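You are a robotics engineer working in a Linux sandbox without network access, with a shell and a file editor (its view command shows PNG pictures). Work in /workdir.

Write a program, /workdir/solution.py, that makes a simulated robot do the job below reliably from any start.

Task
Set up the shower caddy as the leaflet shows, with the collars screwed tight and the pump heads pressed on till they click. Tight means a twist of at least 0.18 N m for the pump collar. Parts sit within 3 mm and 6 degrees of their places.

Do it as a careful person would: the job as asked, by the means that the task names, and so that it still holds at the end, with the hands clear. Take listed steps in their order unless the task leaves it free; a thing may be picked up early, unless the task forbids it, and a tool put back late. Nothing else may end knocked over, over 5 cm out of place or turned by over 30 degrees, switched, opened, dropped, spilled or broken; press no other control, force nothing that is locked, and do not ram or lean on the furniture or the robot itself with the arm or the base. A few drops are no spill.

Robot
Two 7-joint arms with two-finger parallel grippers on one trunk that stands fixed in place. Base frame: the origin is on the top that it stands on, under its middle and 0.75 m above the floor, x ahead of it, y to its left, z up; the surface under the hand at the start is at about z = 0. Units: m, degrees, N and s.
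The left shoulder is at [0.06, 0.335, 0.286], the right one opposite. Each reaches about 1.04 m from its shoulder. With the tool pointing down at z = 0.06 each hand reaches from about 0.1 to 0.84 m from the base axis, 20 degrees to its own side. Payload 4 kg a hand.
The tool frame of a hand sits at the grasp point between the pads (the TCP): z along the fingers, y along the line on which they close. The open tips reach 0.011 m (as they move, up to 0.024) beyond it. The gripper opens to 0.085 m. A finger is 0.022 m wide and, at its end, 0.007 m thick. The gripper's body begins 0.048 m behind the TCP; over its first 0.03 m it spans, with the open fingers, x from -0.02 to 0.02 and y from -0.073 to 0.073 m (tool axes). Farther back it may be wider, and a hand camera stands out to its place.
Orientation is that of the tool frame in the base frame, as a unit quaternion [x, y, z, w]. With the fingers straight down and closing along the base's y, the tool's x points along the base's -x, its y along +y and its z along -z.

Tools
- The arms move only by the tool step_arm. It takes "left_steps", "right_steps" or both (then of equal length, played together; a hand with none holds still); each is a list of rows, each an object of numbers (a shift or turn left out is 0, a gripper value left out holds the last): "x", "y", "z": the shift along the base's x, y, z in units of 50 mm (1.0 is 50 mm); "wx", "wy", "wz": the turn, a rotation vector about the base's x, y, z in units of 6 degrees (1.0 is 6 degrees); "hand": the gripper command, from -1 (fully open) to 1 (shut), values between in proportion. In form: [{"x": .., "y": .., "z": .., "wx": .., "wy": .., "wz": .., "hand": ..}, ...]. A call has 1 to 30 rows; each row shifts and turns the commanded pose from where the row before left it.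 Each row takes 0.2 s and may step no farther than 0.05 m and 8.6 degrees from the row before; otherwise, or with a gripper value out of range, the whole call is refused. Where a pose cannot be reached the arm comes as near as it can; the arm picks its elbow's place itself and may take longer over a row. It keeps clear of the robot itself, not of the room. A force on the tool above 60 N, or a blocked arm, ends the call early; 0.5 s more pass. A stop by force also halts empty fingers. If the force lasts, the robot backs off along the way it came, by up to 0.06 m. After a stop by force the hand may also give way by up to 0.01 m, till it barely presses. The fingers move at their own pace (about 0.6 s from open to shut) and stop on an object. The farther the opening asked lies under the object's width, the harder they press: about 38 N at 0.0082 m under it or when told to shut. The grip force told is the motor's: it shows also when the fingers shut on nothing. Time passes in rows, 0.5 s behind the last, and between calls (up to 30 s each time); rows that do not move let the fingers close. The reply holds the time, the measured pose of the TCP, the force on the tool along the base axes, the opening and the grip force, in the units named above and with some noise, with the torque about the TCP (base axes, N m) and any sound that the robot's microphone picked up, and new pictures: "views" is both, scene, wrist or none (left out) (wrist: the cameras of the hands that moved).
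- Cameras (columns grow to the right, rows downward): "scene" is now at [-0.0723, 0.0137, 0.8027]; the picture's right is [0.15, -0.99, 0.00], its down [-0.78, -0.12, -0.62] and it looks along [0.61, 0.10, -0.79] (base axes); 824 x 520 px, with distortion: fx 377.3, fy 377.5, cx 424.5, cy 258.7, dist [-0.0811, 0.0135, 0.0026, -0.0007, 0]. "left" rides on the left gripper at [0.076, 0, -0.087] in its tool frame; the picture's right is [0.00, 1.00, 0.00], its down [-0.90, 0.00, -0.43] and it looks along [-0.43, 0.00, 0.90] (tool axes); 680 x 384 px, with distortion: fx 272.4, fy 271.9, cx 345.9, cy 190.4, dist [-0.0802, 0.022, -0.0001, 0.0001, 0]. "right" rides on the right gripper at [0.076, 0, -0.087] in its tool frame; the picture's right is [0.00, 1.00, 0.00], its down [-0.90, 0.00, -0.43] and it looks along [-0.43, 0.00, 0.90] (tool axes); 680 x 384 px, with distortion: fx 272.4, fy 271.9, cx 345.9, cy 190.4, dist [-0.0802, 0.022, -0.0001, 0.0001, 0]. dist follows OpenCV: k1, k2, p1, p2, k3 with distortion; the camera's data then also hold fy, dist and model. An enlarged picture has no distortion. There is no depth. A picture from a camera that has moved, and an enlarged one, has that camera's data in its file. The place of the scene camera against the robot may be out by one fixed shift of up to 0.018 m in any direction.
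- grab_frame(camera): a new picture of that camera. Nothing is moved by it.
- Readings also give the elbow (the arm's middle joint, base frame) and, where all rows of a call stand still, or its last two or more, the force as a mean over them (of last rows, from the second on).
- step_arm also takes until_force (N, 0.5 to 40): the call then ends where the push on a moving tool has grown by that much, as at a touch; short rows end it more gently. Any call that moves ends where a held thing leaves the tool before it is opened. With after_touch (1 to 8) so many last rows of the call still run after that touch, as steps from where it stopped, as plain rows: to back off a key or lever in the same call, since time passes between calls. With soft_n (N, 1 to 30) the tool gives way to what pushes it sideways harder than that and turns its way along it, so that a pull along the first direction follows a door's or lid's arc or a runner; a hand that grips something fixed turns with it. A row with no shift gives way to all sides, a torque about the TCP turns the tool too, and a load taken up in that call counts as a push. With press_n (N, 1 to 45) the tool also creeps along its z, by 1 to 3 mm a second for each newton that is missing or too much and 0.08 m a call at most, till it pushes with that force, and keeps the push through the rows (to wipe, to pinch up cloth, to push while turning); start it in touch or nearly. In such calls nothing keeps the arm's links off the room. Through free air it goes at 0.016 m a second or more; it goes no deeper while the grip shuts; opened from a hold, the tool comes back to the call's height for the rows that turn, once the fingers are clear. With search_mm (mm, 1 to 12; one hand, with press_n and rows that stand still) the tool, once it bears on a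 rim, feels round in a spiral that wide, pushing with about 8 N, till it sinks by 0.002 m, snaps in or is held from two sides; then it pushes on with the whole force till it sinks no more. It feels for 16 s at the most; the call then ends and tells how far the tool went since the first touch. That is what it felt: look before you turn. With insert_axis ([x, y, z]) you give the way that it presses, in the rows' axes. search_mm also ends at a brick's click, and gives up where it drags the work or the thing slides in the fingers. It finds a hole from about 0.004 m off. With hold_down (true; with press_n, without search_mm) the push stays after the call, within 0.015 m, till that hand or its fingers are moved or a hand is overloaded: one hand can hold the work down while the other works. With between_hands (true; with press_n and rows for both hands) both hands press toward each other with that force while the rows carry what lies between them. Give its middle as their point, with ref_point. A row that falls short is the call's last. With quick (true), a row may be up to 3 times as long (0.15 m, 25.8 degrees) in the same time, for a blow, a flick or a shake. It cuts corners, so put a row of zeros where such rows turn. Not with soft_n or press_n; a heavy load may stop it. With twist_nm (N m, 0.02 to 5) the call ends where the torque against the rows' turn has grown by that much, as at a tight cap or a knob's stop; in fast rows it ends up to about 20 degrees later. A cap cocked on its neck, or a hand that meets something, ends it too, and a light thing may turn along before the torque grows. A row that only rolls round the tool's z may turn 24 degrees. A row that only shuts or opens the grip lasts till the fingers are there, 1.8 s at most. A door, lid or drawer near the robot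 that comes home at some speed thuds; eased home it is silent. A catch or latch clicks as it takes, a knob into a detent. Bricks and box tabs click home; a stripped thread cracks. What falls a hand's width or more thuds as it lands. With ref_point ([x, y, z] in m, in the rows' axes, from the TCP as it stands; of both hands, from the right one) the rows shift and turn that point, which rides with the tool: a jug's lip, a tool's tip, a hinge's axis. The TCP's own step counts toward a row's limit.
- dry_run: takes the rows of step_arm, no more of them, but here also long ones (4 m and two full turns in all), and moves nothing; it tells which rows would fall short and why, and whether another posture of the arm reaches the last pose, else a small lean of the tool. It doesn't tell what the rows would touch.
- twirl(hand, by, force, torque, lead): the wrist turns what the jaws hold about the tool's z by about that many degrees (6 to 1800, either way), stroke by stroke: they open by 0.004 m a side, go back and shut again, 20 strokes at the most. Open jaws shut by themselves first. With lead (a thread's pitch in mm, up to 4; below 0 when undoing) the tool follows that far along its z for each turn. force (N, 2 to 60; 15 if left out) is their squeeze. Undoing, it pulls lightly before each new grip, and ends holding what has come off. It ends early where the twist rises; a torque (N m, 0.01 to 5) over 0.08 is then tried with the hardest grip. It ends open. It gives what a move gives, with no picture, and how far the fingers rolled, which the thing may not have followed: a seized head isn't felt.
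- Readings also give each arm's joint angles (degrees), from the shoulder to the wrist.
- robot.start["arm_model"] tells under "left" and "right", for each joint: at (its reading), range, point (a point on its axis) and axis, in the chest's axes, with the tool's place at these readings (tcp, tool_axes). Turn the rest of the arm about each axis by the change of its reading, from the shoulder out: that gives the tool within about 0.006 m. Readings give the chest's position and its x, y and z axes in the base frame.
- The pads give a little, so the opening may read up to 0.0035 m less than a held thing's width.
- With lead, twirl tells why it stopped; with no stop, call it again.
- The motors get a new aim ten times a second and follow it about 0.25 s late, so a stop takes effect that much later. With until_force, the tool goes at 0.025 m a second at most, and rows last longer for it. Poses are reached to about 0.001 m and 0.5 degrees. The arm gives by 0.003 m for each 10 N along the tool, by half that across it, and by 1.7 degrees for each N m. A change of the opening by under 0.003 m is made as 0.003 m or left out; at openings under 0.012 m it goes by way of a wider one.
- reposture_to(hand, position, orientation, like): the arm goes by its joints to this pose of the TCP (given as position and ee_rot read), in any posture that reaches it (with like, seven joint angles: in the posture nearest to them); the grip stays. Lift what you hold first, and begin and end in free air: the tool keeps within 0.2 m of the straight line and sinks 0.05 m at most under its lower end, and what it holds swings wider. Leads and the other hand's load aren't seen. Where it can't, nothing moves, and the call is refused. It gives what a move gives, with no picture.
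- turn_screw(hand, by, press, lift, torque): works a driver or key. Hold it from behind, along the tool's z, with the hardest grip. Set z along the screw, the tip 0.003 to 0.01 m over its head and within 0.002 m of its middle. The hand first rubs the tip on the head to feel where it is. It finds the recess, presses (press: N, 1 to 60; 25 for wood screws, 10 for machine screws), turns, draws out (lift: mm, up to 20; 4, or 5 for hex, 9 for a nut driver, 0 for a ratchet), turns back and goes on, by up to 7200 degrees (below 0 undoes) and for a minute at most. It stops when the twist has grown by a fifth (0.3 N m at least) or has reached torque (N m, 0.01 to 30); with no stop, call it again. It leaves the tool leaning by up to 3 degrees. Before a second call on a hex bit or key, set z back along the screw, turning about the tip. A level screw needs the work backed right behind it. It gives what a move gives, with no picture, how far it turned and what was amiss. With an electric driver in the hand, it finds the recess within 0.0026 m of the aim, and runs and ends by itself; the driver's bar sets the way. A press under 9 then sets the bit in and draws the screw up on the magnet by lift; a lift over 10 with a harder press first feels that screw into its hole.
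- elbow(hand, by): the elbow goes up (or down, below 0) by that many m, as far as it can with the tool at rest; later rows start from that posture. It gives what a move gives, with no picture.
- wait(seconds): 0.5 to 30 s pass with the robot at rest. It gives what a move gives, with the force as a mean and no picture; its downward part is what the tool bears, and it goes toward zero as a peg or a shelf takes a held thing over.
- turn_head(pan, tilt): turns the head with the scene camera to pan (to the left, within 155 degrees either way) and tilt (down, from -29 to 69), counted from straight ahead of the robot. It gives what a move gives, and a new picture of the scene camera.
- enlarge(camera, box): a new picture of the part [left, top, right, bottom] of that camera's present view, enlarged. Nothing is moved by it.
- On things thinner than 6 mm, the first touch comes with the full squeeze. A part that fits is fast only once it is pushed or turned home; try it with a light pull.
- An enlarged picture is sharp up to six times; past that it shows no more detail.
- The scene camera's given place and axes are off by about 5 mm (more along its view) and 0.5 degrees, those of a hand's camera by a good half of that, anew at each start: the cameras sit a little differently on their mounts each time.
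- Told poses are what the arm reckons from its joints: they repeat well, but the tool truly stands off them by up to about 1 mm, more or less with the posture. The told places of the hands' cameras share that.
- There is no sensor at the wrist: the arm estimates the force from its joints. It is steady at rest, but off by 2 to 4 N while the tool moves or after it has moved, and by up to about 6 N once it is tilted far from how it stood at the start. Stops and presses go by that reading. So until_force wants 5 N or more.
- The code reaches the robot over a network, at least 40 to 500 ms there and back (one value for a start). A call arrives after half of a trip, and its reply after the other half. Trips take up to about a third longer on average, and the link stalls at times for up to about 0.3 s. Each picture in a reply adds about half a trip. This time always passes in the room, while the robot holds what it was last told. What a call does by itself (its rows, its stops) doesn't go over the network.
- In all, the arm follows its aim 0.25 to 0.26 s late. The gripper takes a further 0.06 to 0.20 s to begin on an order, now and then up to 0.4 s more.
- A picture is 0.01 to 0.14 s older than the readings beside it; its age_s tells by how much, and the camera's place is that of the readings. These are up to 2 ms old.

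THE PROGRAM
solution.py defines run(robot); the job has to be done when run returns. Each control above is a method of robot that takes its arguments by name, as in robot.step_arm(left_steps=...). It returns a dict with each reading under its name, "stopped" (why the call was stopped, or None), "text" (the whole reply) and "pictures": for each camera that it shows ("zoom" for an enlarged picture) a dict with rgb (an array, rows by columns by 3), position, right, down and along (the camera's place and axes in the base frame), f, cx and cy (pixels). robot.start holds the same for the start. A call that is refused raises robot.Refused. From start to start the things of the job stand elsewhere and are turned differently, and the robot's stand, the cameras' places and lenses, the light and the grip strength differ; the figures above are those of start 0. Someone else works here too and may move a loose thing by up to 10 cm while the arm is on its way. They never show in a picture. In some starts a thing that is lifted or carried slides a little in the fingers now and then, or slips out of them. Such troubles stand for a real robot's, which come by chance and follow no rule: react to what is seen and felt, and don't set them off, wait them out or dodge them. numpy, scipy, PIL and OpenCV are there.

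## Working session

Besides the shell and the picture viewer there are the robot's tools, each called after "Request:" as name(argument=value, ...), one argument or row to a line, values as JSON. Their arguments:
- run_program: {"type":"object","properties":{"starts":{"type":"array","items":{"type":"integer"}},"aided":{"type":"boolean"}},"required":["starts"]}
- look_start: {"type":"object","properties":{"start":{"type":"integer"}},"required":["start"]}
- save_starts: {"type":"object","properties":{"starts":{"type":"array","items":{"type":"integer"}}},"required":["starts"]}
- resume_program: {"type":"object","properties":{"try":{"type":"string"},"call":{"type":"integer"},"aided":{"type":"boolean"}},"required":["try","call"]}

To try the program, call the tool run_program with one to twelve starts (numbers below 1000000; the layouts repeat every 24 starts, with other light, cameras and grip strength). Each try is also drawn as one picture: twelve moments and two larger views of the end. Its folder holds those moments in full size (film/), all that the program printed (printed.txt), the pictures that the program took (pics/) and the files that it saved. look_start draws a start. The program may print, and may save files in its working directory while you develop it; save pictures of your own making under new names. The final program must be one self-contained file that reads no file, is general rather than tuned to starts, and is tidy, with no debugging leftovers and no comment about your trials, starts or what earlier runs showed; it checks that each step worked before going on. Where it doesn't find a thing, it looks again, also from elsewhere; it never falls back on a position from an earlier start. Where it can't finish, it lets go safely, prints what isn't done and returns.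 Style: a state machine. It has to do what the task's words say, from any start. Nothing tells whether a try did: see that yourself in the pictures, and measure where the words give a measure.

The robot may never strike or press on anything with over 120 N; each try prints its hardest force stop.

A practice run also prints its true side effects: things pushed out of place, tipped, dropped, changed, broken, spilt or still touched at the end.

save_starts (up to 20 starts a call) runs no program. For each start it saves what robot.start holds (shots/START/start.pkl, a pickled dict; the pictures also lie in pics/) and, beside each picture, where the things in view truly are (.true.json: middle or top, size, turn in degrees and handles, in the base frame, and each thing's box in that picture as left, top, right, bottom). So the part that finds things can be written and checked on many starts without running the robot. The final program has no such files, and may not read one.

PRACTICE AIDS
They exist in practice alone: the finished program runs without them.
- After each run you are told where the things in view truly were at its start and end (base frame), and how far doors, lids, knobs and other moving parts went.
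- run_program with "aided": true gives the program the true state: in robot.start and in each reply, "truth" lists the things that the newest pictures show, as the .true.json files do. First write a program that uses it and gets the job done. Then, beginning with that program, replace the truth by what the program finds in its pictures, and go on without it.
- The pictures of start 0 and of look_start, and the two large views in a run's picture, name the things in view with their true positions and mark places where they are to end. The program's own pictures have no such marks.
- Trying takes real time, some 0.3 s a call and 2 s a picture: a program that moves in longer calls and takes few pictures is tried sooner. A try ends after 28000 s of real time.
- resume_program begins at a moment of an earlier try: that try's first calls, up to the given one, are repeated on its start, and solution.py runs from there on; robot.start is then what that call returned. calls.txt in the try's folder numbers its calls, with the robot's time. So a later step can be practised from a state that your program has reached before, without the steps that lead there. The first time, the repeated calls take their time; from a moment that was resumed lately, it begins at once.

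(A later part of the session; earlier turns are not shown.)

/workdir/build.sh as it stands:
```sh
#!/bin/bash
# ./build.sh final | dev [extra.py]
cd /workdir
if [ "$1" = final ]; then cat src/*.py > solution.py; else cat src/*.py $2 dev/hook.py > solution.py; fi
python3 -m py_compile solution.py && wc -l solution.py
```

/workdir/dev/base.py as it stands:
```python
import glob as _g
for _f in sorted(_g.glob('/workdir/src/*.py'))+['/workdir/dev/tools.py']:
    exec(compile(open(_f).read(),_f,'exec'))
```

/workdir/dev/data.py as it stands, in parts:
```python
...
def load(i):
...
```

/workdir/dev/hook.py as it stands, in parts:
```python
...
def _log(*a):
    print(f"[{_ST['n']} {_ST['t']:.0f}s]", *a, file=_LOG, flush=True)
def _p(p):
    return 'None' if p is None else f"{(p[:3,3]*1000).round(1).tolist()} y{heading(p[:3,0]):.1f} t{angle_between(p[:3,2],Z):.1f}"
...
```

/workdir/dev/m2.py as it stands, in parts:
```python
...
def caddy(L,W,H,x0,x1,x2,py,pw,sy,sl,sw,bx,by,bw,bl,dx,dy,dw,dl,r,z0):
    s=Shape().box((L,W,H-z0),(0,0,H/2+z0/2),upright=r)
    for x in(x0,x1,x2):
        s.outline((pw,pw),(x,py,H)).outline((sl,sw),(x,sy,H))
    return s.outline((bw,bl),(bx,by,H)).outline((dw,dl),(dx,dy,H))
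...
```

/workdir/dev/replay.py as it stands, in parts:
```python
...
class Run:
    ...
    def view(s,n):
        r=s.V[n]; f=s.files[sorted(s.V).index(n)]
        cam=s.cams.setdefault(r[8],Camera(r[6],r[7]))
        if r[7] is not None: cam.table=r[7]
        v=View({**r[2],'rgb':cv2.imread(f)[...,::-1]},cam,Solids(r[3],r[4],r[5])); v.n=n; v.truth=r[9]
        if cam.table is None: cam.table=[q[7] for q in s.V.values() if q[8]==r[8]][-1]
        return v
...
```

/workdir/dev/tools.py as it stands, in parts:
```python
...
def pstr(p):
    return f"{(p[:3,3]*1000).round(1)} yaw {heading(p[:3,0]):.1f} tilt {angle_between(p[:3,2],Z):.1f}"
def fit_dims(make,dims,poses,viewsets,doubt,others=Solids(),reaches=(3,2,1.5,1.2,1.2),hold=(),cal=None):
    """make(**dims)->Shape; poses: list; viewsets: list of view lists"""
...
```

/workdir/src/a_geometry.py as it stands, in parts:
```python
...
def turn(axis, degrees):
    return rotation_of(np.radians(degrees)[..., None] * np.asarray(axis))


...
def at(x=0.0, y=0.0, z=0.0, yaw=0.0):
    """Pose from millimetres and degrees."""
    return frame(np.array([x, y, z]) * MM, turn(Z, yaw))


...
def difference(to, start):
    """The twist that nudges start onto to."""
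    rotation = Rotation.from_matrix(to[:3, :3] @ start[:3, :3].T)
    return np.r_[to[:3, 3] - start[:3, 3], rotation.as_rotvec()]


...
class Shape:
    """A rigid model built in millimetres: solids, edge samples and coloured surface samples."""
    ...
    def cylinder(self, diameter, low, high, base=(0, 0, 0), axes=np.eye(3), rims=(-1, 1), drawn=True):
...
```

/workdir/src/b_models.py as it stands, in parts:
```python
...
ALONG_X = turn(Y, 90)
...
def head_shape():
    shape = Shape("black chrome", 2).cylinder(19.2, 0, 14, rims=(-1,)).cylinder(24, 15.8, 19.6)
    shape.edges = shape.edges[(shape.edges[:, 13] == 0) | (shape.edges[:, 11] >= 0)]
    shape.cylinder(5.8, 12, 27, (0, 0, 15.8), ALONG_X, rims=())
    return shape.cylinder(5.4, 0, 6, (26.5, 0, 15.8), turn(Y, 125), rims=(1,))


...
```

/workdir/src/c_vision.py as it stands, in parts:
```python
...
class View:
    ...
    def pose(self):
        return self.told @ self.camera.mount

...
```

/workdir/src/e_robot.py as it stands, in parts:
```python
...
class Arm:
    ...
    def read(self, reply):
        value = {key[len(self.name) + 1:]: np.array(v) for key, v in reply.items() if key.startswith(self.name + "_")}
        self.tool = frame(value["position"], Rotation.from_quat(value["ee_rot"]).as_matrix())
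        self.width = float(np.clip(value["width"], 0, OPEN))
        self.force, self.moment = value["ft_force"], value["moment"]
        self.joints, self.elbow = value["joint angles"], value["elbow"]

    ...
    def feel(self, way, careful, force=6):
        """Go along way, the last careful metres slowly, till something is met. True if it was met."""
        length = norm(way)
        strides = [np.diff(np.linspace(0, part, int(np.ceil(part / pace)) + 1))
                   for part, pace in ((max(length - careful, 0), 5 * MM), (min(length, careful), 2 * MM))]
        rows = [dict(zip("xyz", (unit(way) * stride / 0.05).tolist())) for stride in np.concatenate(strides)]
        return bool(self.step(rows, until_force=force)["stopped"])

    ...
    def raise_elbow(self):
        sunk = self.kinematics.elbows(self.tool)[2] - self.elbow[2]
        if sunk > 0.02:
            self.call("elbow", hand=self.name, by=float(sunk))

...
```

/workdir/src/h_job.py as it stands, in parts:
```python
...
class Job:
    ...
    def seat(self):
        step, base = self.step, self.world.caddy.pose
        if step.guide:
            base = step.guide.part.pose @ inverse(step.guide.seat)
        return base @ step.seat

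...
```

View /workdir/scratch/o.png

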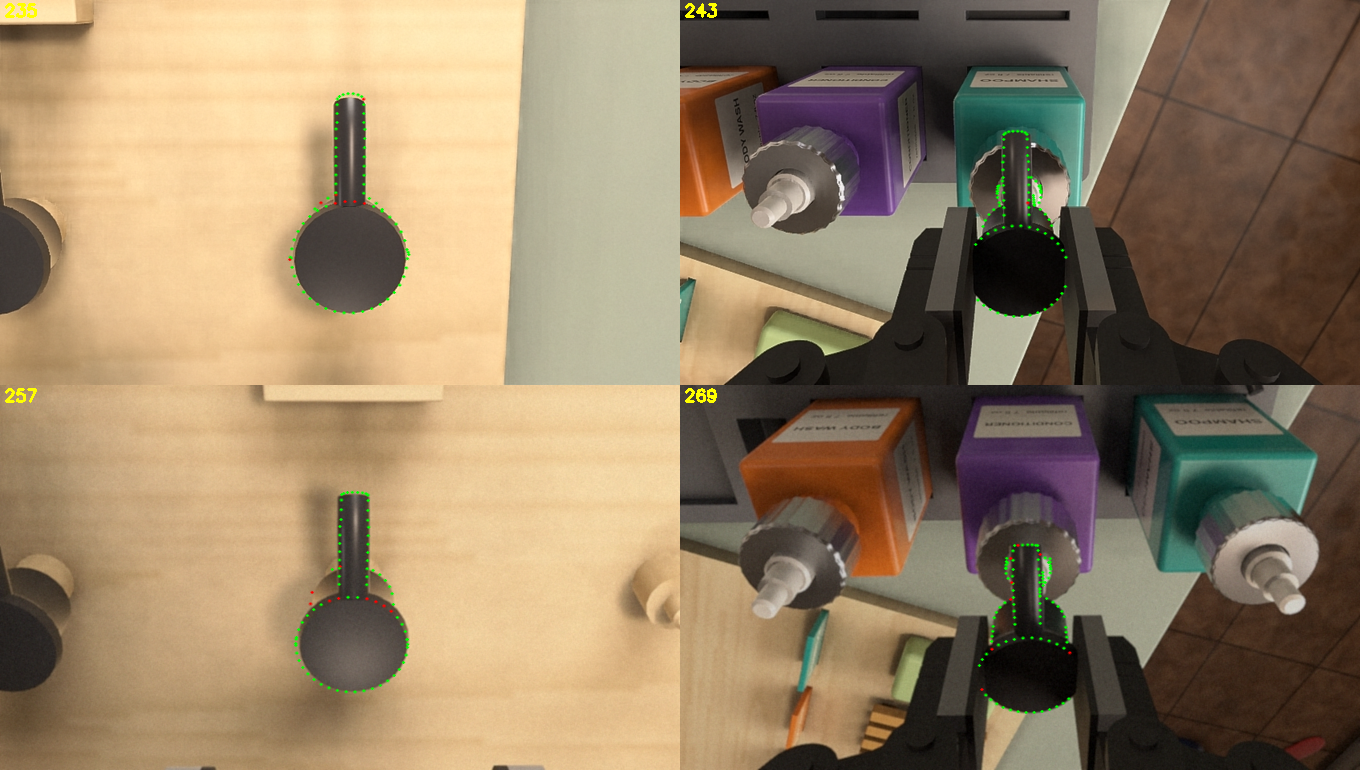

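```bash
cd /workdir && export OMP_NUM_THREADS=1 OPENBLAS_NUM_THREADS=1 && cat > dev/m6.py <<'E'
exec(open('/workdir/dev/replay.py').read().split("if __name__")[0])
run=Run('013_start22')
def mk(d=24,top=19.6,sk=19.2,nd=5.8,nl=27,nz=15.8,tl=6,ta=125):
    shape = Shape("black chrome", 2).cylinder(sk, 0, 14, rims=(-1,)).cylinder(d, 15.8, top)
    shape.edges = shape.edges[(shape.edges[:, 13] == 0) | (shape.edges[:, 11] >= 0)]
    shape.cylinder(nd, 12, nl, (0, 0, nz), ALONG_X, rims=())
    return shape.cylinder(5.4, 0, tl, (nl-0.5, 0, nz), turn(Y, ta), rims=(1,))
S=[(r[1],r[3],r[4]) for r in run.R if r[0]=='sight' and r[2]=='head']
for n,a,b in S: print(n,pstr(a),pstr(b))
use=[235,243,257,265]
P=[[a for n,a,b in S if n==u][0] for u in use]
VS=[[run.view(u)] for u in use]
for hold in (('top','nz','ta'),('nz','ta')):
  d,Q=fit_dims(mk,dict(d=24,top=19.6,sk=19.2,nd=5.8,nl=27,nz=15.8,tl=6,ta=125),P,VS,(1.5,1.5,0.15,0.3,0.3,1.5),hold=hold)
  for p,q in zip(P,Q): print(difference(q,p)[:3]*1000)
E
python3 dev/m6.py
```

```text
235 [529.2 196.1  22. ] yaw 0.1 tilt 0.0 [530.1 195.5  21.9] yaw -0.5 tilt 0.1
243 [ 627.  -102.3  164.5] yaw 108.6 tilt 0.2 [ 627.1 -104.1  161.7] yaw 109.3 tilt 1.1
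247 [ 627.5 -103.6  164.2] yaw 108.3 tilt 0.5 [ 627.6 -103.8  164. ] yaw 108.5 tilt 0.7
254 [ 627.5 -103.1  150.8] yaw 108.4 tilt 0.0 [ 627.1 -102.4  150.8] yaw 108.2 tilt 0.4
257 [529.  271.1  22. ] yaw 0.1 tilt 0.0 [528.  269.7  21.9] yaw -1.1 tilt 0.2
265 [ 555.6 -125.8  163.6] yaw 108.6 tilt 0.2 [ 556.7 -127.3  162.4] yaw 109.1 tilt 1.0
269 [ 557.3 -125.6  164.7] yaw 108.3 tilt 0.4 [ 557.7 -125.6  164. ] yaw 109.0 tilt 0.8
276 [ 557.3 -126.1  151.9] yaw 108.4 tilt 0.0 [ 557.7 -125.   147.7] yaw 108.0 tilt 0.1
278 [528.9 346.1  22. ] yaw 0.1 tilt 0.0 [528.4 344.5  21.9] yaw -0.6 tilt 0.1
d=22.94(0.11) sk=18.80(0.20) nd=6.31(0.15) nl=26.16(1.24) tl=6.67(1.23)
[ 0.351 -0.733 -0.046]
[-0.168 -0.322 -0.387]
[-1.317 -1.69  -0.008]
[ 0.75  -0.347  0.075]
d=23.06(0.13) top=19.02(0.36) sk=19.13(0.27) nd=6.12(0.16) nl=25.28(1.26) tl=7.87(1.31)
[ 0.15  -0.762 -0.069]
[-0.055 -0.616 -0.347]
[-1.615 -1.674 -0.022]
[ 0.858 -0.674  0.22 ]
```

```bash
cd /workdir && export OMP_NUM_THREADS=1 OPENBLAS_NUM_THREADS=1 && python3 - <<'E'
import re
p='src/b_models.py'; s=open(p).read()
s=s.replace('cylinder(19.2, 0, 14, rims=(-1,)).cylinder(24, 15.8, 19.6)','cylinder(19, 0, 14, rims=(-1,)).cylinder(23, 15.8, 19.4)').replace('shape.cylinder(5.8, 12, 27,','shape.cylinder(6.1, 12, 27,')
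open(p,'w').write(s)
E
cat dev/resume.py > scratch/exp.py; cat >> scratch/exp.py <<'E'
def _after(s):
    for k in range(3): s.steps[9+k].guide=s.steps[k]; s.steps[9+k].entry=0.02; s.steps[6+k].part.pose=s.world.caddy.pose@s.steps[k].seat@at(z=106.7)
    s.rig.arms[1].raise_elbow()
    return s.choose
def lower(s):
    arm, step = s.plan.arm, s.step; i=s.steps.index(step)
    P=lambda: _log('   part',_p(arm.load.pose),'F',arm.force,'M',arm.moment, 'w',arm.width)
    arm.feel(-(step.entry + 0.02) * Z, 0.05)
    if i==9:
        for f in (20,30,40):
            r=arm.step([{}]*10,press_n=f,search_mm=4,insert_axis=[0,0,-1]); P()
            if 'click' in r['text']: break
    elif i==10:
        r=arm.step([{}]*10,press_n=10,search_mm=4,insert_axis=[0,0,-1]); P()
        for f in range(16):
            r=arm.step([{'z':-1/50},{}]); P()
            if 'click' in r['text'] or abs(arm.force[2])>45: break
    elif i==11:
        r=arm.step([{}]*10,press_n=45,search_mm=4,insert_axis=[0,0,-1]); P()
    if 9<=i<=11:
        arm.step([{'z':1/50},{}]); P()
        arm.step([{'z':1/50},{}]); P()
    return s.release
Job.lower=lower
_rel=Job.release
def release(s):
    r=_rel(s); st=s.step
    _log([ (t['name'],t['centre'],t['yaw'],t['foot_top_z']) for t in _ST['truth'] if st.kind.name.split()[-1] in t['name']])
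    return r
Job.release=release
E
./build.sh dev scratch/exp.py; cat scratch/resume.txt
```

```text
2064 solution.py
013_start22 233
```

Request:
resume_program(
  try="013_start22",
  call=232,
  aided=true,
)

```text
start 22: the program ran to its end; ended at 918 s after 229 calls; force stops 0; side effects: none; picture: runs/015_start22/film.png
truly, at the start (base frame, m): shower caddy middle [0.501, -0.13, 0.015], turned -162.0 degrees; refill bottle middle [0.37, -0.374, 0.068], turned -78.0 degrees; pump tube middle [0.405, 0.195, 0.084], turned 90.0 degrees; name plate middle [0.465, -0.301, 0.021], turned 86.0 degrees; refill bottle middle [0.39, -0.296, 0.068], turned 86.0 degrees; pump tube middle [0.405, 0.27, 0.084], turned 90.0 degrees; name plate middle [0.456, -0.45, 0.021], turned 86.0 degrees; refill bottle middle [0.402, -0.468, 0.068], turned 76.0 degrees; pump tube middle [0.405, 0.345, 0.084], turned 90.0 degrees; name plate middle [0.461, -0.376, 0.021], turned 86.0 degrees; drip dish middle [0.546, -0.456, 0.023], turned 86.0 degrees; soap grid middle [0.551, -0.376, 0.02], turned 86.0 degrees; olive soap middle [0.555, -0.301, 0.023], turned 86.0 degrees; hand brush middle [0.611, 0.353, 0.054], turned 60.0 degrees; pump collar middle [0.625, 0.222, 0.019], turned 172.0 degrees; pump head middle [0.54, 0.195, 0.032], turned 90.0 degrees
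truly, at the end (base frame, m): shower caddy middle [0.501, -0.13, 0.015], turned -162.0 degrees; refill bottle middle [0.627, -0.104, 0.064], turned -71.0 degrees; name plate middle [0.612, -0.055, 0.035], turned -162.0 degrees; refill bottle middle [0.557, -0.127, 0.064], turned 108.0 degrees; pump tube middle [0.557, -0.127, 0.087], turned 49.0 degrees; name plate middle [0.536, -0.069, 0.032], turned -161.0 degrees; refill bottle middle [0.485, -0.151, 0.064], turned 109.0 degrees; pump tube middle [0.485, -0.152, 0.087], turned 52.0 degrees; name plate middle [0.469, -0.103, 0.035], turned -162.0 degrees; drip dish middle [0.379, -0.17, 0.033], turned -161.0 degrees; soap grid middle [0.379, -0.17, 0.045], turned -161.0 degrees; olive soap middle [0.379, -0.168, 0.063], turned -161.0 degrees; hand brush middle [0.437, -0.167, 0.052], turned 18.0 degrees; pump collar middle [0.557, -0.127, 0.124], turned 163.0 degrees; pump head middle [0.624, -0.095, 0.16], turned -162.0 degrees; pump collar middle [0.485, -0.151, 0.124], turned -165.0 degrees
```

```bash
cd /workdir && grep -v "settle\|grip 0" runs/015_start22/log.txt | cut -c1-420
```

```text
[1 455s] STATE survey
[1 455s] == head arm right cost 0.6 lean 8 open 0.04 from [529.2, 196.1, 22.0] y0.1 t0.0 real 3s
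[3 458s]   sight head #3 d[0.1, -0.8, -0.0] r[0.0, 0.0, -0.1] p0.81 c0.82 e0.66 s0.92 TRUE[-0.0, -0.3, 0.4] t0
[7 466s]   feel met=False tool [527.8, 195.1, 50.3] y-0.1 t172.4 part  F[1.1, 0.7, 2.0]
[11 474s]   sight head #11 d[-0.5, 0.2, -1.5] r[0.1, -0.1, 0.1] p0.73 c0.04 e0.32 s0.87 TRUE[0.4, 0.8, 1.7] t1
[11 474s]   sight teal bottle #11 d[0.2, -0.3, -0.1] r[0.0, 0.0, 0.1] p0.79 c0.66 e0.47 s0.34 TRUE[0.4, 0.3, -0.2] t0
[15 480s]     step_arm right {'until_force': 6} stopped in row 11 (right hand): FORCE as the tool got F [0.1, 1.9, 1.1] w 0.0235
[15 480s]   feel met=True tool [628.9, -104.4, 181.7] y108.0 t171.9 part [627.9, -102.7, 152.0] y108.1 t0.2 F[0.1, 1.9, 1.1]
[16 498s]     step_arm right {'press_n': 20, 'search_mm': 4, 'insert_axis': [0, 0, -1]} the right tool went since the first touch: [0.003, -0.0035, -0.0032] F [-0.8, 2.2, 8.3] w 0.0235
[16 498s]    part [630.7, -105.8, 148.6] y108.4 t0.9 F [-0.8  2.2  8.3] M [-0.01  0.18 -0.07] w 0.0235
[17 515s]     step_arm right {'press_n': 30, 'search_mm': 4, 'insert_axis': [0, 0, -1]} the right tool went since the first touch: [-0.0028, 0.0002, -0.0008] F [-0.6, 1.5, 7.9] w 0.0235
[17 515s]    part [628.1, -105.8, 147.8] y108.3 t0.6 F [-0.6  1.5  7.9] M [-0.02 -0.04 -0.08] w 0.0235
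[18 532s]     step_arm right {'press_n': 40, 'search_mm': 4, 'insert_axis': [0, 0, -1]} the right tool went since the first touch: [-0.0005, -0.0004, -0.0003] F [-0.2, 1.3, 7.5] w 0.0235
[18 532s]    part [627.6, -105.7, 147.3] y108.9 t0.8 F [-0.2  1.3  7.5] M [ 0.   -0.2   0.08] w 0.0235
[19 533s]    part [627.6, -105.6, 147.3] y108.4 t1.0 F [-0.8  1.5  6.8] M [-0.07 -0.21  0.04] w 0.0235
[20 534s]    part [627.4, -105.7, 147.4] y108.4 t1.0 F [-0.2  1.7  5.5] M [-0.05 -0.21  0.02] w 0.0235
[23 538s]   sight head #23 d[-0.4, -1.2, 2.9] r[0.1, 0.1, -0.1] p0.73 c0.05 e0.36 s0.90 TRUE[0.2, -0.7, -1.0] t1
[23 538s] [('pump head', [0.624, -0.095, 0.159], -162.0, [0.149, 0.17])]
[23 538s] == head arm left cost 0.9 lean 8 open 0.04 from [529.0, 271.1, 22.0] y0.1 t0.0 real 157s
[26 545s]   sight head #26 d[-1.7, -1.6, 0.1] r[0.1, 0.0, -0.1] p0.72 c0.66 e0.57 s0.95
[30 553s]   feel met=False tool [529.4, 269.6, 50.1] y0.2 t172.1 part  F[1.2, -0.4, 1.0]
[34 562s]   sight head #34 d[1.3, -0.6, -0.3] r[0.1, 0.2, 0.3] p0.75 c0.33 e0.42 s0.89
[34 562s]   sight purple bottle #34 d[0.9, 0.3, 0.4] r[0.0, 0.0, 0.2] p0.79 c0.79 e0.54 s0.42 TRUE[-0.1, -0.9, -0.7] t0
[38 568s]     step_arm left {'until_force': 6} stopped in row 10 (left hand): FORCE as the tool got F [1.0, -0.6, 1.5] w 0.0235
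[38 568s]   feel met=True tool [556.1, -124.6, 181.7] y108.3 t172.1 part [557.9, -126.6, 153.2] y108.7 t0.3 F[1.0, -0.6, 1.5]
[39 585s]     step_arm left {'press_n': 10, 'search_mm': 4, 'insert_axis': [0, 0, -1]} the left tool went since the first touch: [0.0009, -0.0038, -0.0021] F [-1.4, 0.5, 9.0] w 0.0235
[39 585s]    part [559.3, -131.7, 150.0] y108.7 t0.2 F [-1.4  0.5  9. ] M [0.19 0.15 0.01] w 0.0235
[40 586s]    part [559.3, -131.8, 149.9] y108.7 t0.2 F [-1.3  1.  10.4] M [0.24 0.19 0.01] w 0.0235
[41 587s]    part [559.4, -131.8, 149.9] y108.7 t0.3 F [-1.5  0.9 11.2] M [0.23 0.21 0.  ] w 0.0235
[42 588s]    part [559.5, -131.7, 149.8] y108.7 t0.3 F [-1.5  0.9 11.2] M [0.22 0.19 0.  ] w 0.0235
[43 589s]    part [559.8, -132.2, 149.8] y108.7 t0.3 F [-1.6  1.4 12.6] M [0.26 0.2  0.01] w 0.0235
[44 590s]    part [560.0, -132.2, 149.7] y108.6 t0.3 F [-1.9  1.2 13.5] M [0.26 0.22 0.01] w 0.0235
[45 592s]    part [560.0, -132.1, 149.6] y108.6 t0.5 F [-1.4  1.5 14.6] M [0.26 0.24 0.  ] w 0.0235
[46 593s]    part [559.9, -132.1, 149.5] y108.6 t0.6 F [-1.6  1.6 15.6] M [0.28 0.22 0.  ] w 0.0235
[47 594s]    part [560.3, -132.4, 149.5] y108.5 t0.6 F [-2.1  1.9 17.1] M [0.25 0.16 0.04] w 0.0235
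[48 595s]    part [560.4, -132.5, 149.4] y108.6 t0.7 F [-2.1  2.  17.9] M [0.25 0.17 0.02] w 0.0235
[49 596s]    part [560.5, -132.8, 149.3] y108.6 t0.7 F [-2.4  2.2 19.1] M [0.25 0.17 0.04] w 0.0235
[50 597s]    part [560.6, -132.6, 149.1] y108.6 t0.8 F [-2.6  1.9 20.5] M [0.26 0.17 0.02] w 0.0235
[51 598s]    part [560.7, -132.7, 148.9] y108.6 t0.8 F [-2.9  2.6 21.4] M [0.27 0.18 0.02] w 0.0235
[52 599s]    part [560.5, -132.5, 148.3] y108.6 t0.8 F [-2.9  2.2 22.2] M [0.26 0.19 0.02] w 0.0235
[53 600s]    part [560.5, -132.4, 148.3] y108.6 t0.8 F [-3.1  2.2 22.3] M [0.28 0.16 0.03] w 0.0235
[54 601s]     step_arm left {} heard: snap F [-3.3, 1.5, 20.5] w 0.0235
[54 601s]    part [560.4, -132.5, 144.6] y108.6 t0.7 F [-3.3  1.5 20.5] M [ 0.26 -0.02  0.01] w 0.0235
[55 602s]    part [560.5, -132.4, 144.5] y108.6 t0.8 F [-3.3  1.5 21.2] M [ 0.22 -0.02  0.01] w 0.0235
[56 603s]    part [560.5, -132.6, 144.6] y108.6 t0.8 F [-3.   1.8 20.1] M [ 0.24 -0.02  0.01] w 0.0235
[57 604s]    part [560.3, -132.3, 144.5] y108.6 t0.7 F [-2.6  0.9 18.7] M [ 0.2  -0.03  0.  ] w 0.0235
[60 608s]   sight head #60 d[-0.2, 1.2, 4.6] r[-1.4, -0.4, -0.2] p0.67 c0.20 e0.33 s0.90
[60 608s] [('pump head', [0.624, -0.095, 0.16], -162.0, [0.149, 0.17])]
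[60 608s] == head arm left cost 0.6 lean 0 open 0.04 from [528.9, 346.1, 22.0] y0.1 t0.0 real 282s
[62 612s]   sight head #62 d[-1.2, -1.9, 0.0] r[0.0, -0.0, -0.0] p0.76 c0.78 e0.62 s0.93
[64 618s]   feel met=False tool [527.5, 344.6, 49.5] y0.0 t179.9 part  F[0.7, -0.6, 1.2]
[68 627s]   sight head #68 d[0.9, 0.4, 0.9] r[-0.2, 0.0, -0.1] p0.73 c0.08 e0.38 s0.93
[68 627s]   sight orange bottle #68 d[1.5, -1.0, 0.3] r[0.0, 0.1, 0.4] p0.78 c0.61 e0.53 s0.30 TRUE[-0.5, -0.3, -0.6] t0
[72 633s]     step_arm left {'until_force': 6} stopped in row 10 (left hand): FORCE as the tool got F [-0.7, -0.6, 0.8] w 0.0235
[72 633s]   feel met=True tool [484.6, -152.0, 180.1] y107.8 t179.6 part [485.5, -151.4, 152.7] y107.7 t0.3 F[-0.7, -0.6, 0.8]
[73 637s]     step_arm left {'press_n': 45, 'search_mm': 4, 'insert_axis': [0, 0, -1]} the left tool went since the first touch: [0.0008, -0.0014, -0.01]|heard: snap|stopped in row 10 (left hand): it sank and bears again, or is held from two sides; the commanded pose is now the measured one F [-0.1, -0.1, 0.6] w 0.0235
[73 637s]    part [486.7, -153.0, 142.2] y107.9 t0.5 F [-0.1 -0.1  0.6] M [ 0.07 -0.05 -0.14] w 0.0235
[74 638s]    part [487.0, -153.0, 144.9] y107.9 t0.6 F [-0.3  0.1  0.7] M [ 0.08  0.04 -0.15] w 0.0235
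[75 639s]    part [487.0, -153.2, 145.9] y107.9 t0.6 F [0.  0.  0.8] M [ 0.14  0.04 -0.17] w 0.0235
[78 642s]   sight head #78 d[0.7, -0.9, -0.8] r[0.3, 0.3, 0.0] p0.72 c0.14 e0.35 s0.95
[78 642s] [('pump head', [0.624, -0.095, 0.16], -162.0, [0.149, 0.17])]
[78 642s] == teal plate arm right cost 2.0 lean 24 open 0.066 from [465.1, -300.0, 3.9] y-93.5 t0.0 real 326s
[81 650s]   sight teal plate #81 d[-0.5, -0.6, -0.0] r[0.1, 0.1, -0.1] p0.81 c0.80 e0.70 s0.89 TRUE[0.4, -0.4, 0.1] t0
[85 658s]   feel met=False tool [469.7, -301.1, 39.9] y-3.8 t156.0 part  F[-0.3, 1.6, 2.1]
[89 668s]   sight teal plate #89 d[-1.9, 5.2, 0.8] r[15.5, 5.1, -0.0] p0.72 c-0.07 e0.30 s1.00 TRUE[0.0, 0.4, -0.2] t0
[89 668s]   sight caddy #89 d[0.1, -0.8, 0.1] r[-0.0, 0.0, 0.1] p0.76 c0.00 e0.00 s0.00 TRUE[0.1, 0.2, -1.4] t0
[93 672s]   sight teal plate #93 d[1.6, -5.1, 1.1] r[-14.5, -4.7, 0.0] p0.79 c-0.00 e0.33 s1.00 TRUE[-0.1, 0.7, -0.4] t16
[93 672s]   sight caddy #93 d[0.3, 0.3, 0.0] r[-0.0, -0.0, -0.0] p0.88 c0.24 e0.43 s0.17 TRUE[-0.2, -0.1, -1.3] t0
[97 676s]   sight teal plate #97 d[-0.5, 0.7, 0.6] r[5.0, 1.7, 0.1] p0.66 c0.02 e0.28 s1.00 TRUE[-0.7, 2.2, -0.4] t1
[97 676s]   sight caddy #97 d[-0.4, -0.3, 0.2] r[-0.0, -0.0, 0.0] p0.81 c0.00 e0.00 s0.00 TRUE[0.2, 0.2, -1.4] t0
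[101 683s]     step_arm right {'until_force': 6} stopped in row 10 (right hand): FORCE as the tool got F [-0.1, 1.1, 2.0] w 0.05
[101 683s]   feel met=True tool [609.4, -47.7, 59.2] y108.1 t149.4 part [611.6, -55.6, 24.6] y18.3 t0.3 F[-0.1, 1.1, 2.0]
[104 686s]   sight teal plate #104 d[0.5, -0.4, 0.6] r[0.1, 0.2, 0.0] p0.46 c-0.16 e0.20 s0.95 TRUE[0.3, 0.9, -7.2] t0
[104 686s] [('name plate', [0.612, -0.055, 0.035], -162.0, [0.018, 0.052]), ('name plate', [0.456, -0.45, 0.021], 86.0, [0.004, 0.038]), ('name plate', [0.461, -0.376, 0.021], 86.0, [0.004, 0.038])]
[104 686s] == purple plate arm right cost 1.8 lean 24 open 0.066 from [455.8, -449.7, 3.9] y-93.5 t0.0 real 380s
[106 693s]   sight purple plate #106 d[-0.7, -0.4, 0.1] r[0.0, -0.2, -0.0] p0.80 c0.83 e0.70 s0.88 TRUE[1.0, 0.2, -0.0] t0
[110 701s]   feel met=False tool [459.9, -450.5, 41.8] y-3.9 t155.7 part  F[-0.1, 1.0, 1.9]
[115 718s]   sight purple plate #115 d[-0.5, 1.0, -2.5] r[11.7, 4.0, 0.0] p0.72 c-0.02 e0.29 s1.00 TRUE[-0.7, 3.0, 1.5] t1
[115 718s]   sight caddy #115 d[0.4, 0.1, 0.2] r[0.0, -0.0, 0.0] p0.83 c0.00 e0.00 s0.00 TRUE[-0.2, 0.1, -1.4] t0
[119 722s]   sight purple plate #119 d[0.2, -0.1, 0.9] r[-10.9, -3.8, -0.0] p0.76 c-0.06 e0.32 s1.00 TRUE[0.1, -0.2, 0.2] t12
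[119 722s]   sight caddy #119 d[0.1, -0.1, -0.1] r[-0.0, 0.0, -0.1] p0.86 c0.00 e0.00 s0.00 TRUE[-0.3, 0.1, -1.2] t0
[123 726s]   sight purple plate #123 d[-1.6, 5.9, 0.3] r[15.8, 5.1, -0.0] p0.72 c-0.08 e0.30 s1.00 TRUE[0.4, -1.2, 0.2] t0
[123 726s]   sight caddy #123 d[-0.3, 0.1, 0.1] r[0.0, -0.0, 0.1] p0.81 c0.00 e0.00 s0.00 TRUE[-0.0, 0.0, -1.4] t0
[127 732s]     step_arm right {'until_force': 6} stopped in row 7 (right hand): FORCE as the tool got F [0.3, -0.2, 3.4] w 0.05
[127 732s]   feel met=True tool [536.1, -69.6, 65.5] y108.4 t138.5 part [539.5, -78.6, 29.1] y18.4 t0.2 F[0.3, -0.2, 3.4]
[130 736s]   sight purple plate #130 d[-0.7, -0.4, 1.1] r[0.0, -0.0, 0.0] p0.17 c-0.23 e-0.02 s1.00 TRUE[-3.2, 10.3, -15.2] t90
[130 736s] [('name plate', [0.612, -0.055, 0.035], -162.0, [0.018, 0.052]), ('name plate', [0.536, -0.069, 0.032], -161.0, [0.03, 0.034]), ('name plate', [0.461, -0.376, 0.021], 86.0, [0.004, 0.038])]
[130 736s] == orange plate arm right cost 1.2 lean 24 open 0.066 from [460.4, -374.9, 3.9] y-93.5 t0.0 real 435s
[132 742s]   sight orange plate #132 d[-0.4, -0.5, -0.0] r[0.1, -0.1, 0.0] p0.81 c0.76 e0.71 s0.88 TRUE[1.0, -0.6, 0.1] t0
[134 747s]   feel met=False tool [465.6, -376.9, 40.0] y-3.7 t156.2 part  F[0.1, 0.6, 2.2]
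[138 758s]   sight orange plate #138 d[-1.1, 2.7, -2.0] r[14.9, 5.0, 0.0] p0.69 c-0.08 e0.29 s1.00 TRUE[-0.8, 0.8, 2.9] t0
[138 758s]   sight caddy #138 d[0.3, -0.2, -0.1] r[0.1, -0.0, -0.0] p0.68 c0.14 e0.55 s0.38 TRUE[-0.3, 0.2, -1.1] t0
[142 762s]   sight orange plate #142 d[0.7, -1.9, 3.0] r[-10.2, -3.5, -0.0] p0.76 c-0.06 e0.35 s1.00 TRUE[-0.5, 0.9, 0.3] t16
[142 762s]   sight caddy #142 d[-0.0, -0.0, 0.1] r[0.0, -0.0, -0.1] p0.75 c-0.04 e0.50 s0.22 TRUE[-0.3, 0.3, -1.4] t0
[146 766s]   sight orange plate #146 d[-0.1, 0.1, 0.9] r[0.5, 0.1, -0.1] p0.65 c0.00 e0.30 s1.00 TRUE[-0.1, 1.1, -0.9] t5
[146 766s]   sight caddy #146 d[0.1, 0.1, -0.1] r[0.1, -0.0, 0.1] p0.70 c0.15 e0.50 s0.34 TRUE[-0.3, 0.2, -1.1] t0
[150 772s]     step_arm right {'until_force': 6} stopped in row 10 (right hand): FORCE as the tool got F [0.7, 0.6, 1.7] w 0.05
[150 772s]   feel met=True tool [466.3, -94.9, 57.9] y108.5 t150.7 part [468.8, -102.5, 23.4] y18.5 t0.3 F[0.7, 0.6, 1.7]
[153 776s]   sight orange plate #153 d[-0.4, -0.1, -2.6] r[-0.1, -0.0, 0.1] p0.59 c-0.10 e0.26 s0.88 TRUE[0.3, -0.2, -2.8] t0
[153 776s] [('name plate', [0.612, -0.055, 0.035], -162.0, [0.018, 0.052]), ('name plate', [0.536, -0.069, 0.032], -161.0, [0.03, 0.034]), ('name plate', [0.469, -0.103, 0.035], -162.0, [0.018, 0.052])]
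[153 776s] == dish arm right cost 0.6 lean 0 open 0.074 from [545.5, -455.2, 11.8] y-93.6 t0.0 real 485s
[155 782s]   sight dish #155 d[0.1, -0.4, 0.3] r[-0.1, 0.0, -0.0] p0.69 c0.77 e0.62 s1.00 TRUE[0.5, -0.4, -0.0] t0
[159 790s]   feel met=False tool [545.1, -455.5, 40.2] y-3.9 t179.7 part  F[-0.3, 1.7, 0.2]
[163 799s]   sight dish #163 d[-0.1, 0.5, -0.0] r[0.5, 0.4, 0.4] p0.80 c0.65 e0.63 s1.00 TRUE[-0.4, 0.3, 0.2] t0
[163 799s]   sight caddy #163 d[0.1, -0.0, -0.4] r[0.1, -0.0, 0.0] p0.80 c-0.12 e0.52 s0.16 TRUE[-0.5, 0.2, -0.9] t0
[167 805s]     step_arm right {'until_force': 6} stopped in row 10 (right hand): FORCE as the tool got F [-0.1, 1.4, 1.2] w 0.058
[167 805s]   feel met=True tool [379.5, -170.5, 51.5] y108.2 t179.4 part [379.6, -170.2, 22.6] y18.6 t0.1 F[-0.1, 1.4, 1.2]
[170 809s]   sight dish #170 d[-0.8, 0.8, -0.2] r[0.3, 0.2, 0.2] p0.85 c0.72 e0.73 s1.00 TRUE[-0.2, -0.1, -0.5] t0
[170 809s] [('drip dish', [0.379, -0.17, 0.033], -161.0, [0.022, 0.044])]
[170 809s] == grid arm right cost 1.2 lean 0 open 0.067 from [550.3, -375.4, 11.7] y-93.6 t0.0 real 520s
[172 813s]   sight grid #172 d[0.1, -0.3, 0.0] r[0.2, 0.2, 0.1] p0.70 c0.82 e0.46 s1.00 TRUE[0.6, -0.3, 0.7] t0
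[174 819s]   feel met=False tool [550.9, -375.9, 38.6] y-3.7 t179.7 part  F[-0.4, 1.1, 1.2]
[178 828s]   sight grid #178 d[-0.4, 0.0, 0.3] r[0.3, 0.5, -0.1] p0.74 c0.59 e0.42 s0.98 TRUE[-0.4, 0.4, -0.4] t0
[178 828s]   sight dish #178 d[-0.9, 0.2, 0.1] r[0.0, 0.0, 0.1] p0.75 c0.02 e0.48 s0.27 TRUE[0.0, 0.4, -0.1] t0
[182 834s]     step_arm right {'until_force': 6} stopped in row 10 (right hand): FORCE as the tool got F [0.2, 0.8, 1.1] w 0.058
[182 834s]   feel met=True tool [379.6, -169.9, 63.9] y108.8 t179.5 part [379.4, -170.0, 36.8] y18.7 t0.2 F[0.2, 0.8, 1.1]
[185 838s]   sight grid #185 d[0.1, 1.3, 1.0] r[-1.0, 0.3, 0.3] p0.73 c0.62 e0.52 s1.00 TRUE[-0.1, -1.1, -0.3] t0
[185 838s] [('soap grid', [0.379, -0.17, 0.045], -161.0, [0.037, 0.052])]
[185 838s] == soap arm right cost 0.4 lean 0 open 0.06 from [555.0, -301.3, 10.5] y-93.5 t0.0 real 549s
[187 844s]   sight soap #187 d[-0.9, 0.2, 0.0] r[-0.0, -0.0, 0.1] p0.60 c0.84 e0.60 s1.00 TRUE[0.9, 0.1, 1.4] t0
[191 852s]   feel met=False tool [553.8, -301.8, 35.6] y-3.6 t179.6 part  F[0.2, 1.6, 0.9]
[195 861s]   sight soap #195 d[-0.2, 0.5, 0.6] r[0.4, 0.0, -0.0] p0.80 c0.74 e0.49 s0.88 TRUE[0.0, 1.4, 2.0] t0
[195 861s]   sight grid #195 d[0.5, 0.3, 0.2] r[0.0, 0.0, 0.3] p0.66 c0.00 e0.00 s0.00 TRUE[-0.5, 0.0, 0.3] t0
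[199 867s]     step_arm right {'until_force': 6} stopped in row 8 (right hand): FORCE as the tool got F [-0.2, 0.7, 2.2] w 0.044
[199 867s]   feel met=True tool [379.4, -169.8, 75.7] y108.6 t179.6 part [379.2, -169.4, 50.9] y18.5 t0.0 F[-0.2, 0.7, 2.2]
[202 870s]   sight soap #202 d[-0.5, 0.9, -0.5] r[0.2, 0.1, 0.1] p0.84 c0.87 e0.62 s1.00 TRUE[-0.0, -0.8, -16.4] t0
[202 870s] [('soap grid', [0.379, -0.17, 0.045], -161.0, [0.037, 0.052]), ('olive soap', [0.379, -0.168, 0.063], -161.0, [0.052, 0.074])]
[202 870s] == brush arm left cost 1.1 lean 0 open 0.048 from [610.2, 354.1, 9.4] y59.9 t0.0 real 580s
[205 877s]   sight brush #205 d[-0.7, -2.2, -0.1] r[0.2, 0.4, 0.4] p0.69 c0.63 e0.36 s0.47 TRUE[1.2, 1.2, 0.7] t0
[209 885s]   feel met=False tool [610.4, 351.6, 95.8] y60.4 t179.5 part  F[1.6, -0.1, 0.9]
[213 894s]   sight brush #213 d[-2.0, -0.7, 5.3] r[-0.9, 2.8, 0.0] p0.58 c-0.33 e0.16 s0.52 TRUE[0.5, 0.2, -3.9] t0
[213 894s]   sight caddy #213 d[-1.4, -0.1, 0.2] r[0.0, 0.0, -0.1] p0.68 c-0.19 e0.55 s0.09 TRUE[0.9, 0.3, -1.5] t0
[217 898s]   sight brush #217 d[1.7, 0.5, -3.5] r[1.2, -3.4, 0.1] p0.66 c-0.16 e0.15 s0.58 TRUE[2.4, 0.4, -1.1] t3
[217 898s]   sight caddy #217 d[-0.5, 0.0, 0.1] r[0.0, 0.0, 0.0] p0.69 c0.00 e0.39 s0.00 TRUE[1.4, 0.3, -1.4] t0
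[221 902s]   sight brush #221 d[-0.6, -0.2, 1.5] r[-0.4, 1.5, 0.1] p0.62 c0.00 e0.00 s0.00 TRUE[1.2, 0.0, -2.1] t0
[221 902s]   sight caddy #221 d[-0.0, 0.1, 0.2] r[0.0, 0.0, -0.0] p0.70 c-0.22 e0.30 s0.05 TRUE[1.5, 0.2, -1.4] t0
[225 910s]     step_arm left {'until_force': 6} stopped in row 18 (left hand): FORCE as the tool got F [0.8, -0.4, 1.2] w 0.032
[225 910s]   feel met=True tool [434.5, -166.5, 93.8] y18.4 t178.7 part [435.3, -166.9, 10.2] y18.6 t0.4 F[0.8, -0.4, 1.2]
[228 913s]   sight brush #228 d[0.6, 0.5, -0.1] r[-0.1, 1.0, 0.0] p0.68 c0.43 e0.46 s0.54 TRUE[0.7, -0.3, -2.1] t0
[228 913s] [('hand brush', [0.437, -0.167, 0.052], 18.0, [0.008, 0.096])]
[228 913s] STATE finish
[229 918s] END real 629 cpu 7
```

```bash
cd /workdir && export OMP_NUM_THREADS=1 OPENBLAS_NUM_THREADS=1
python3 dev/replay.py 015_start22 89 93 123 213 78 23
```

```text
ok
```

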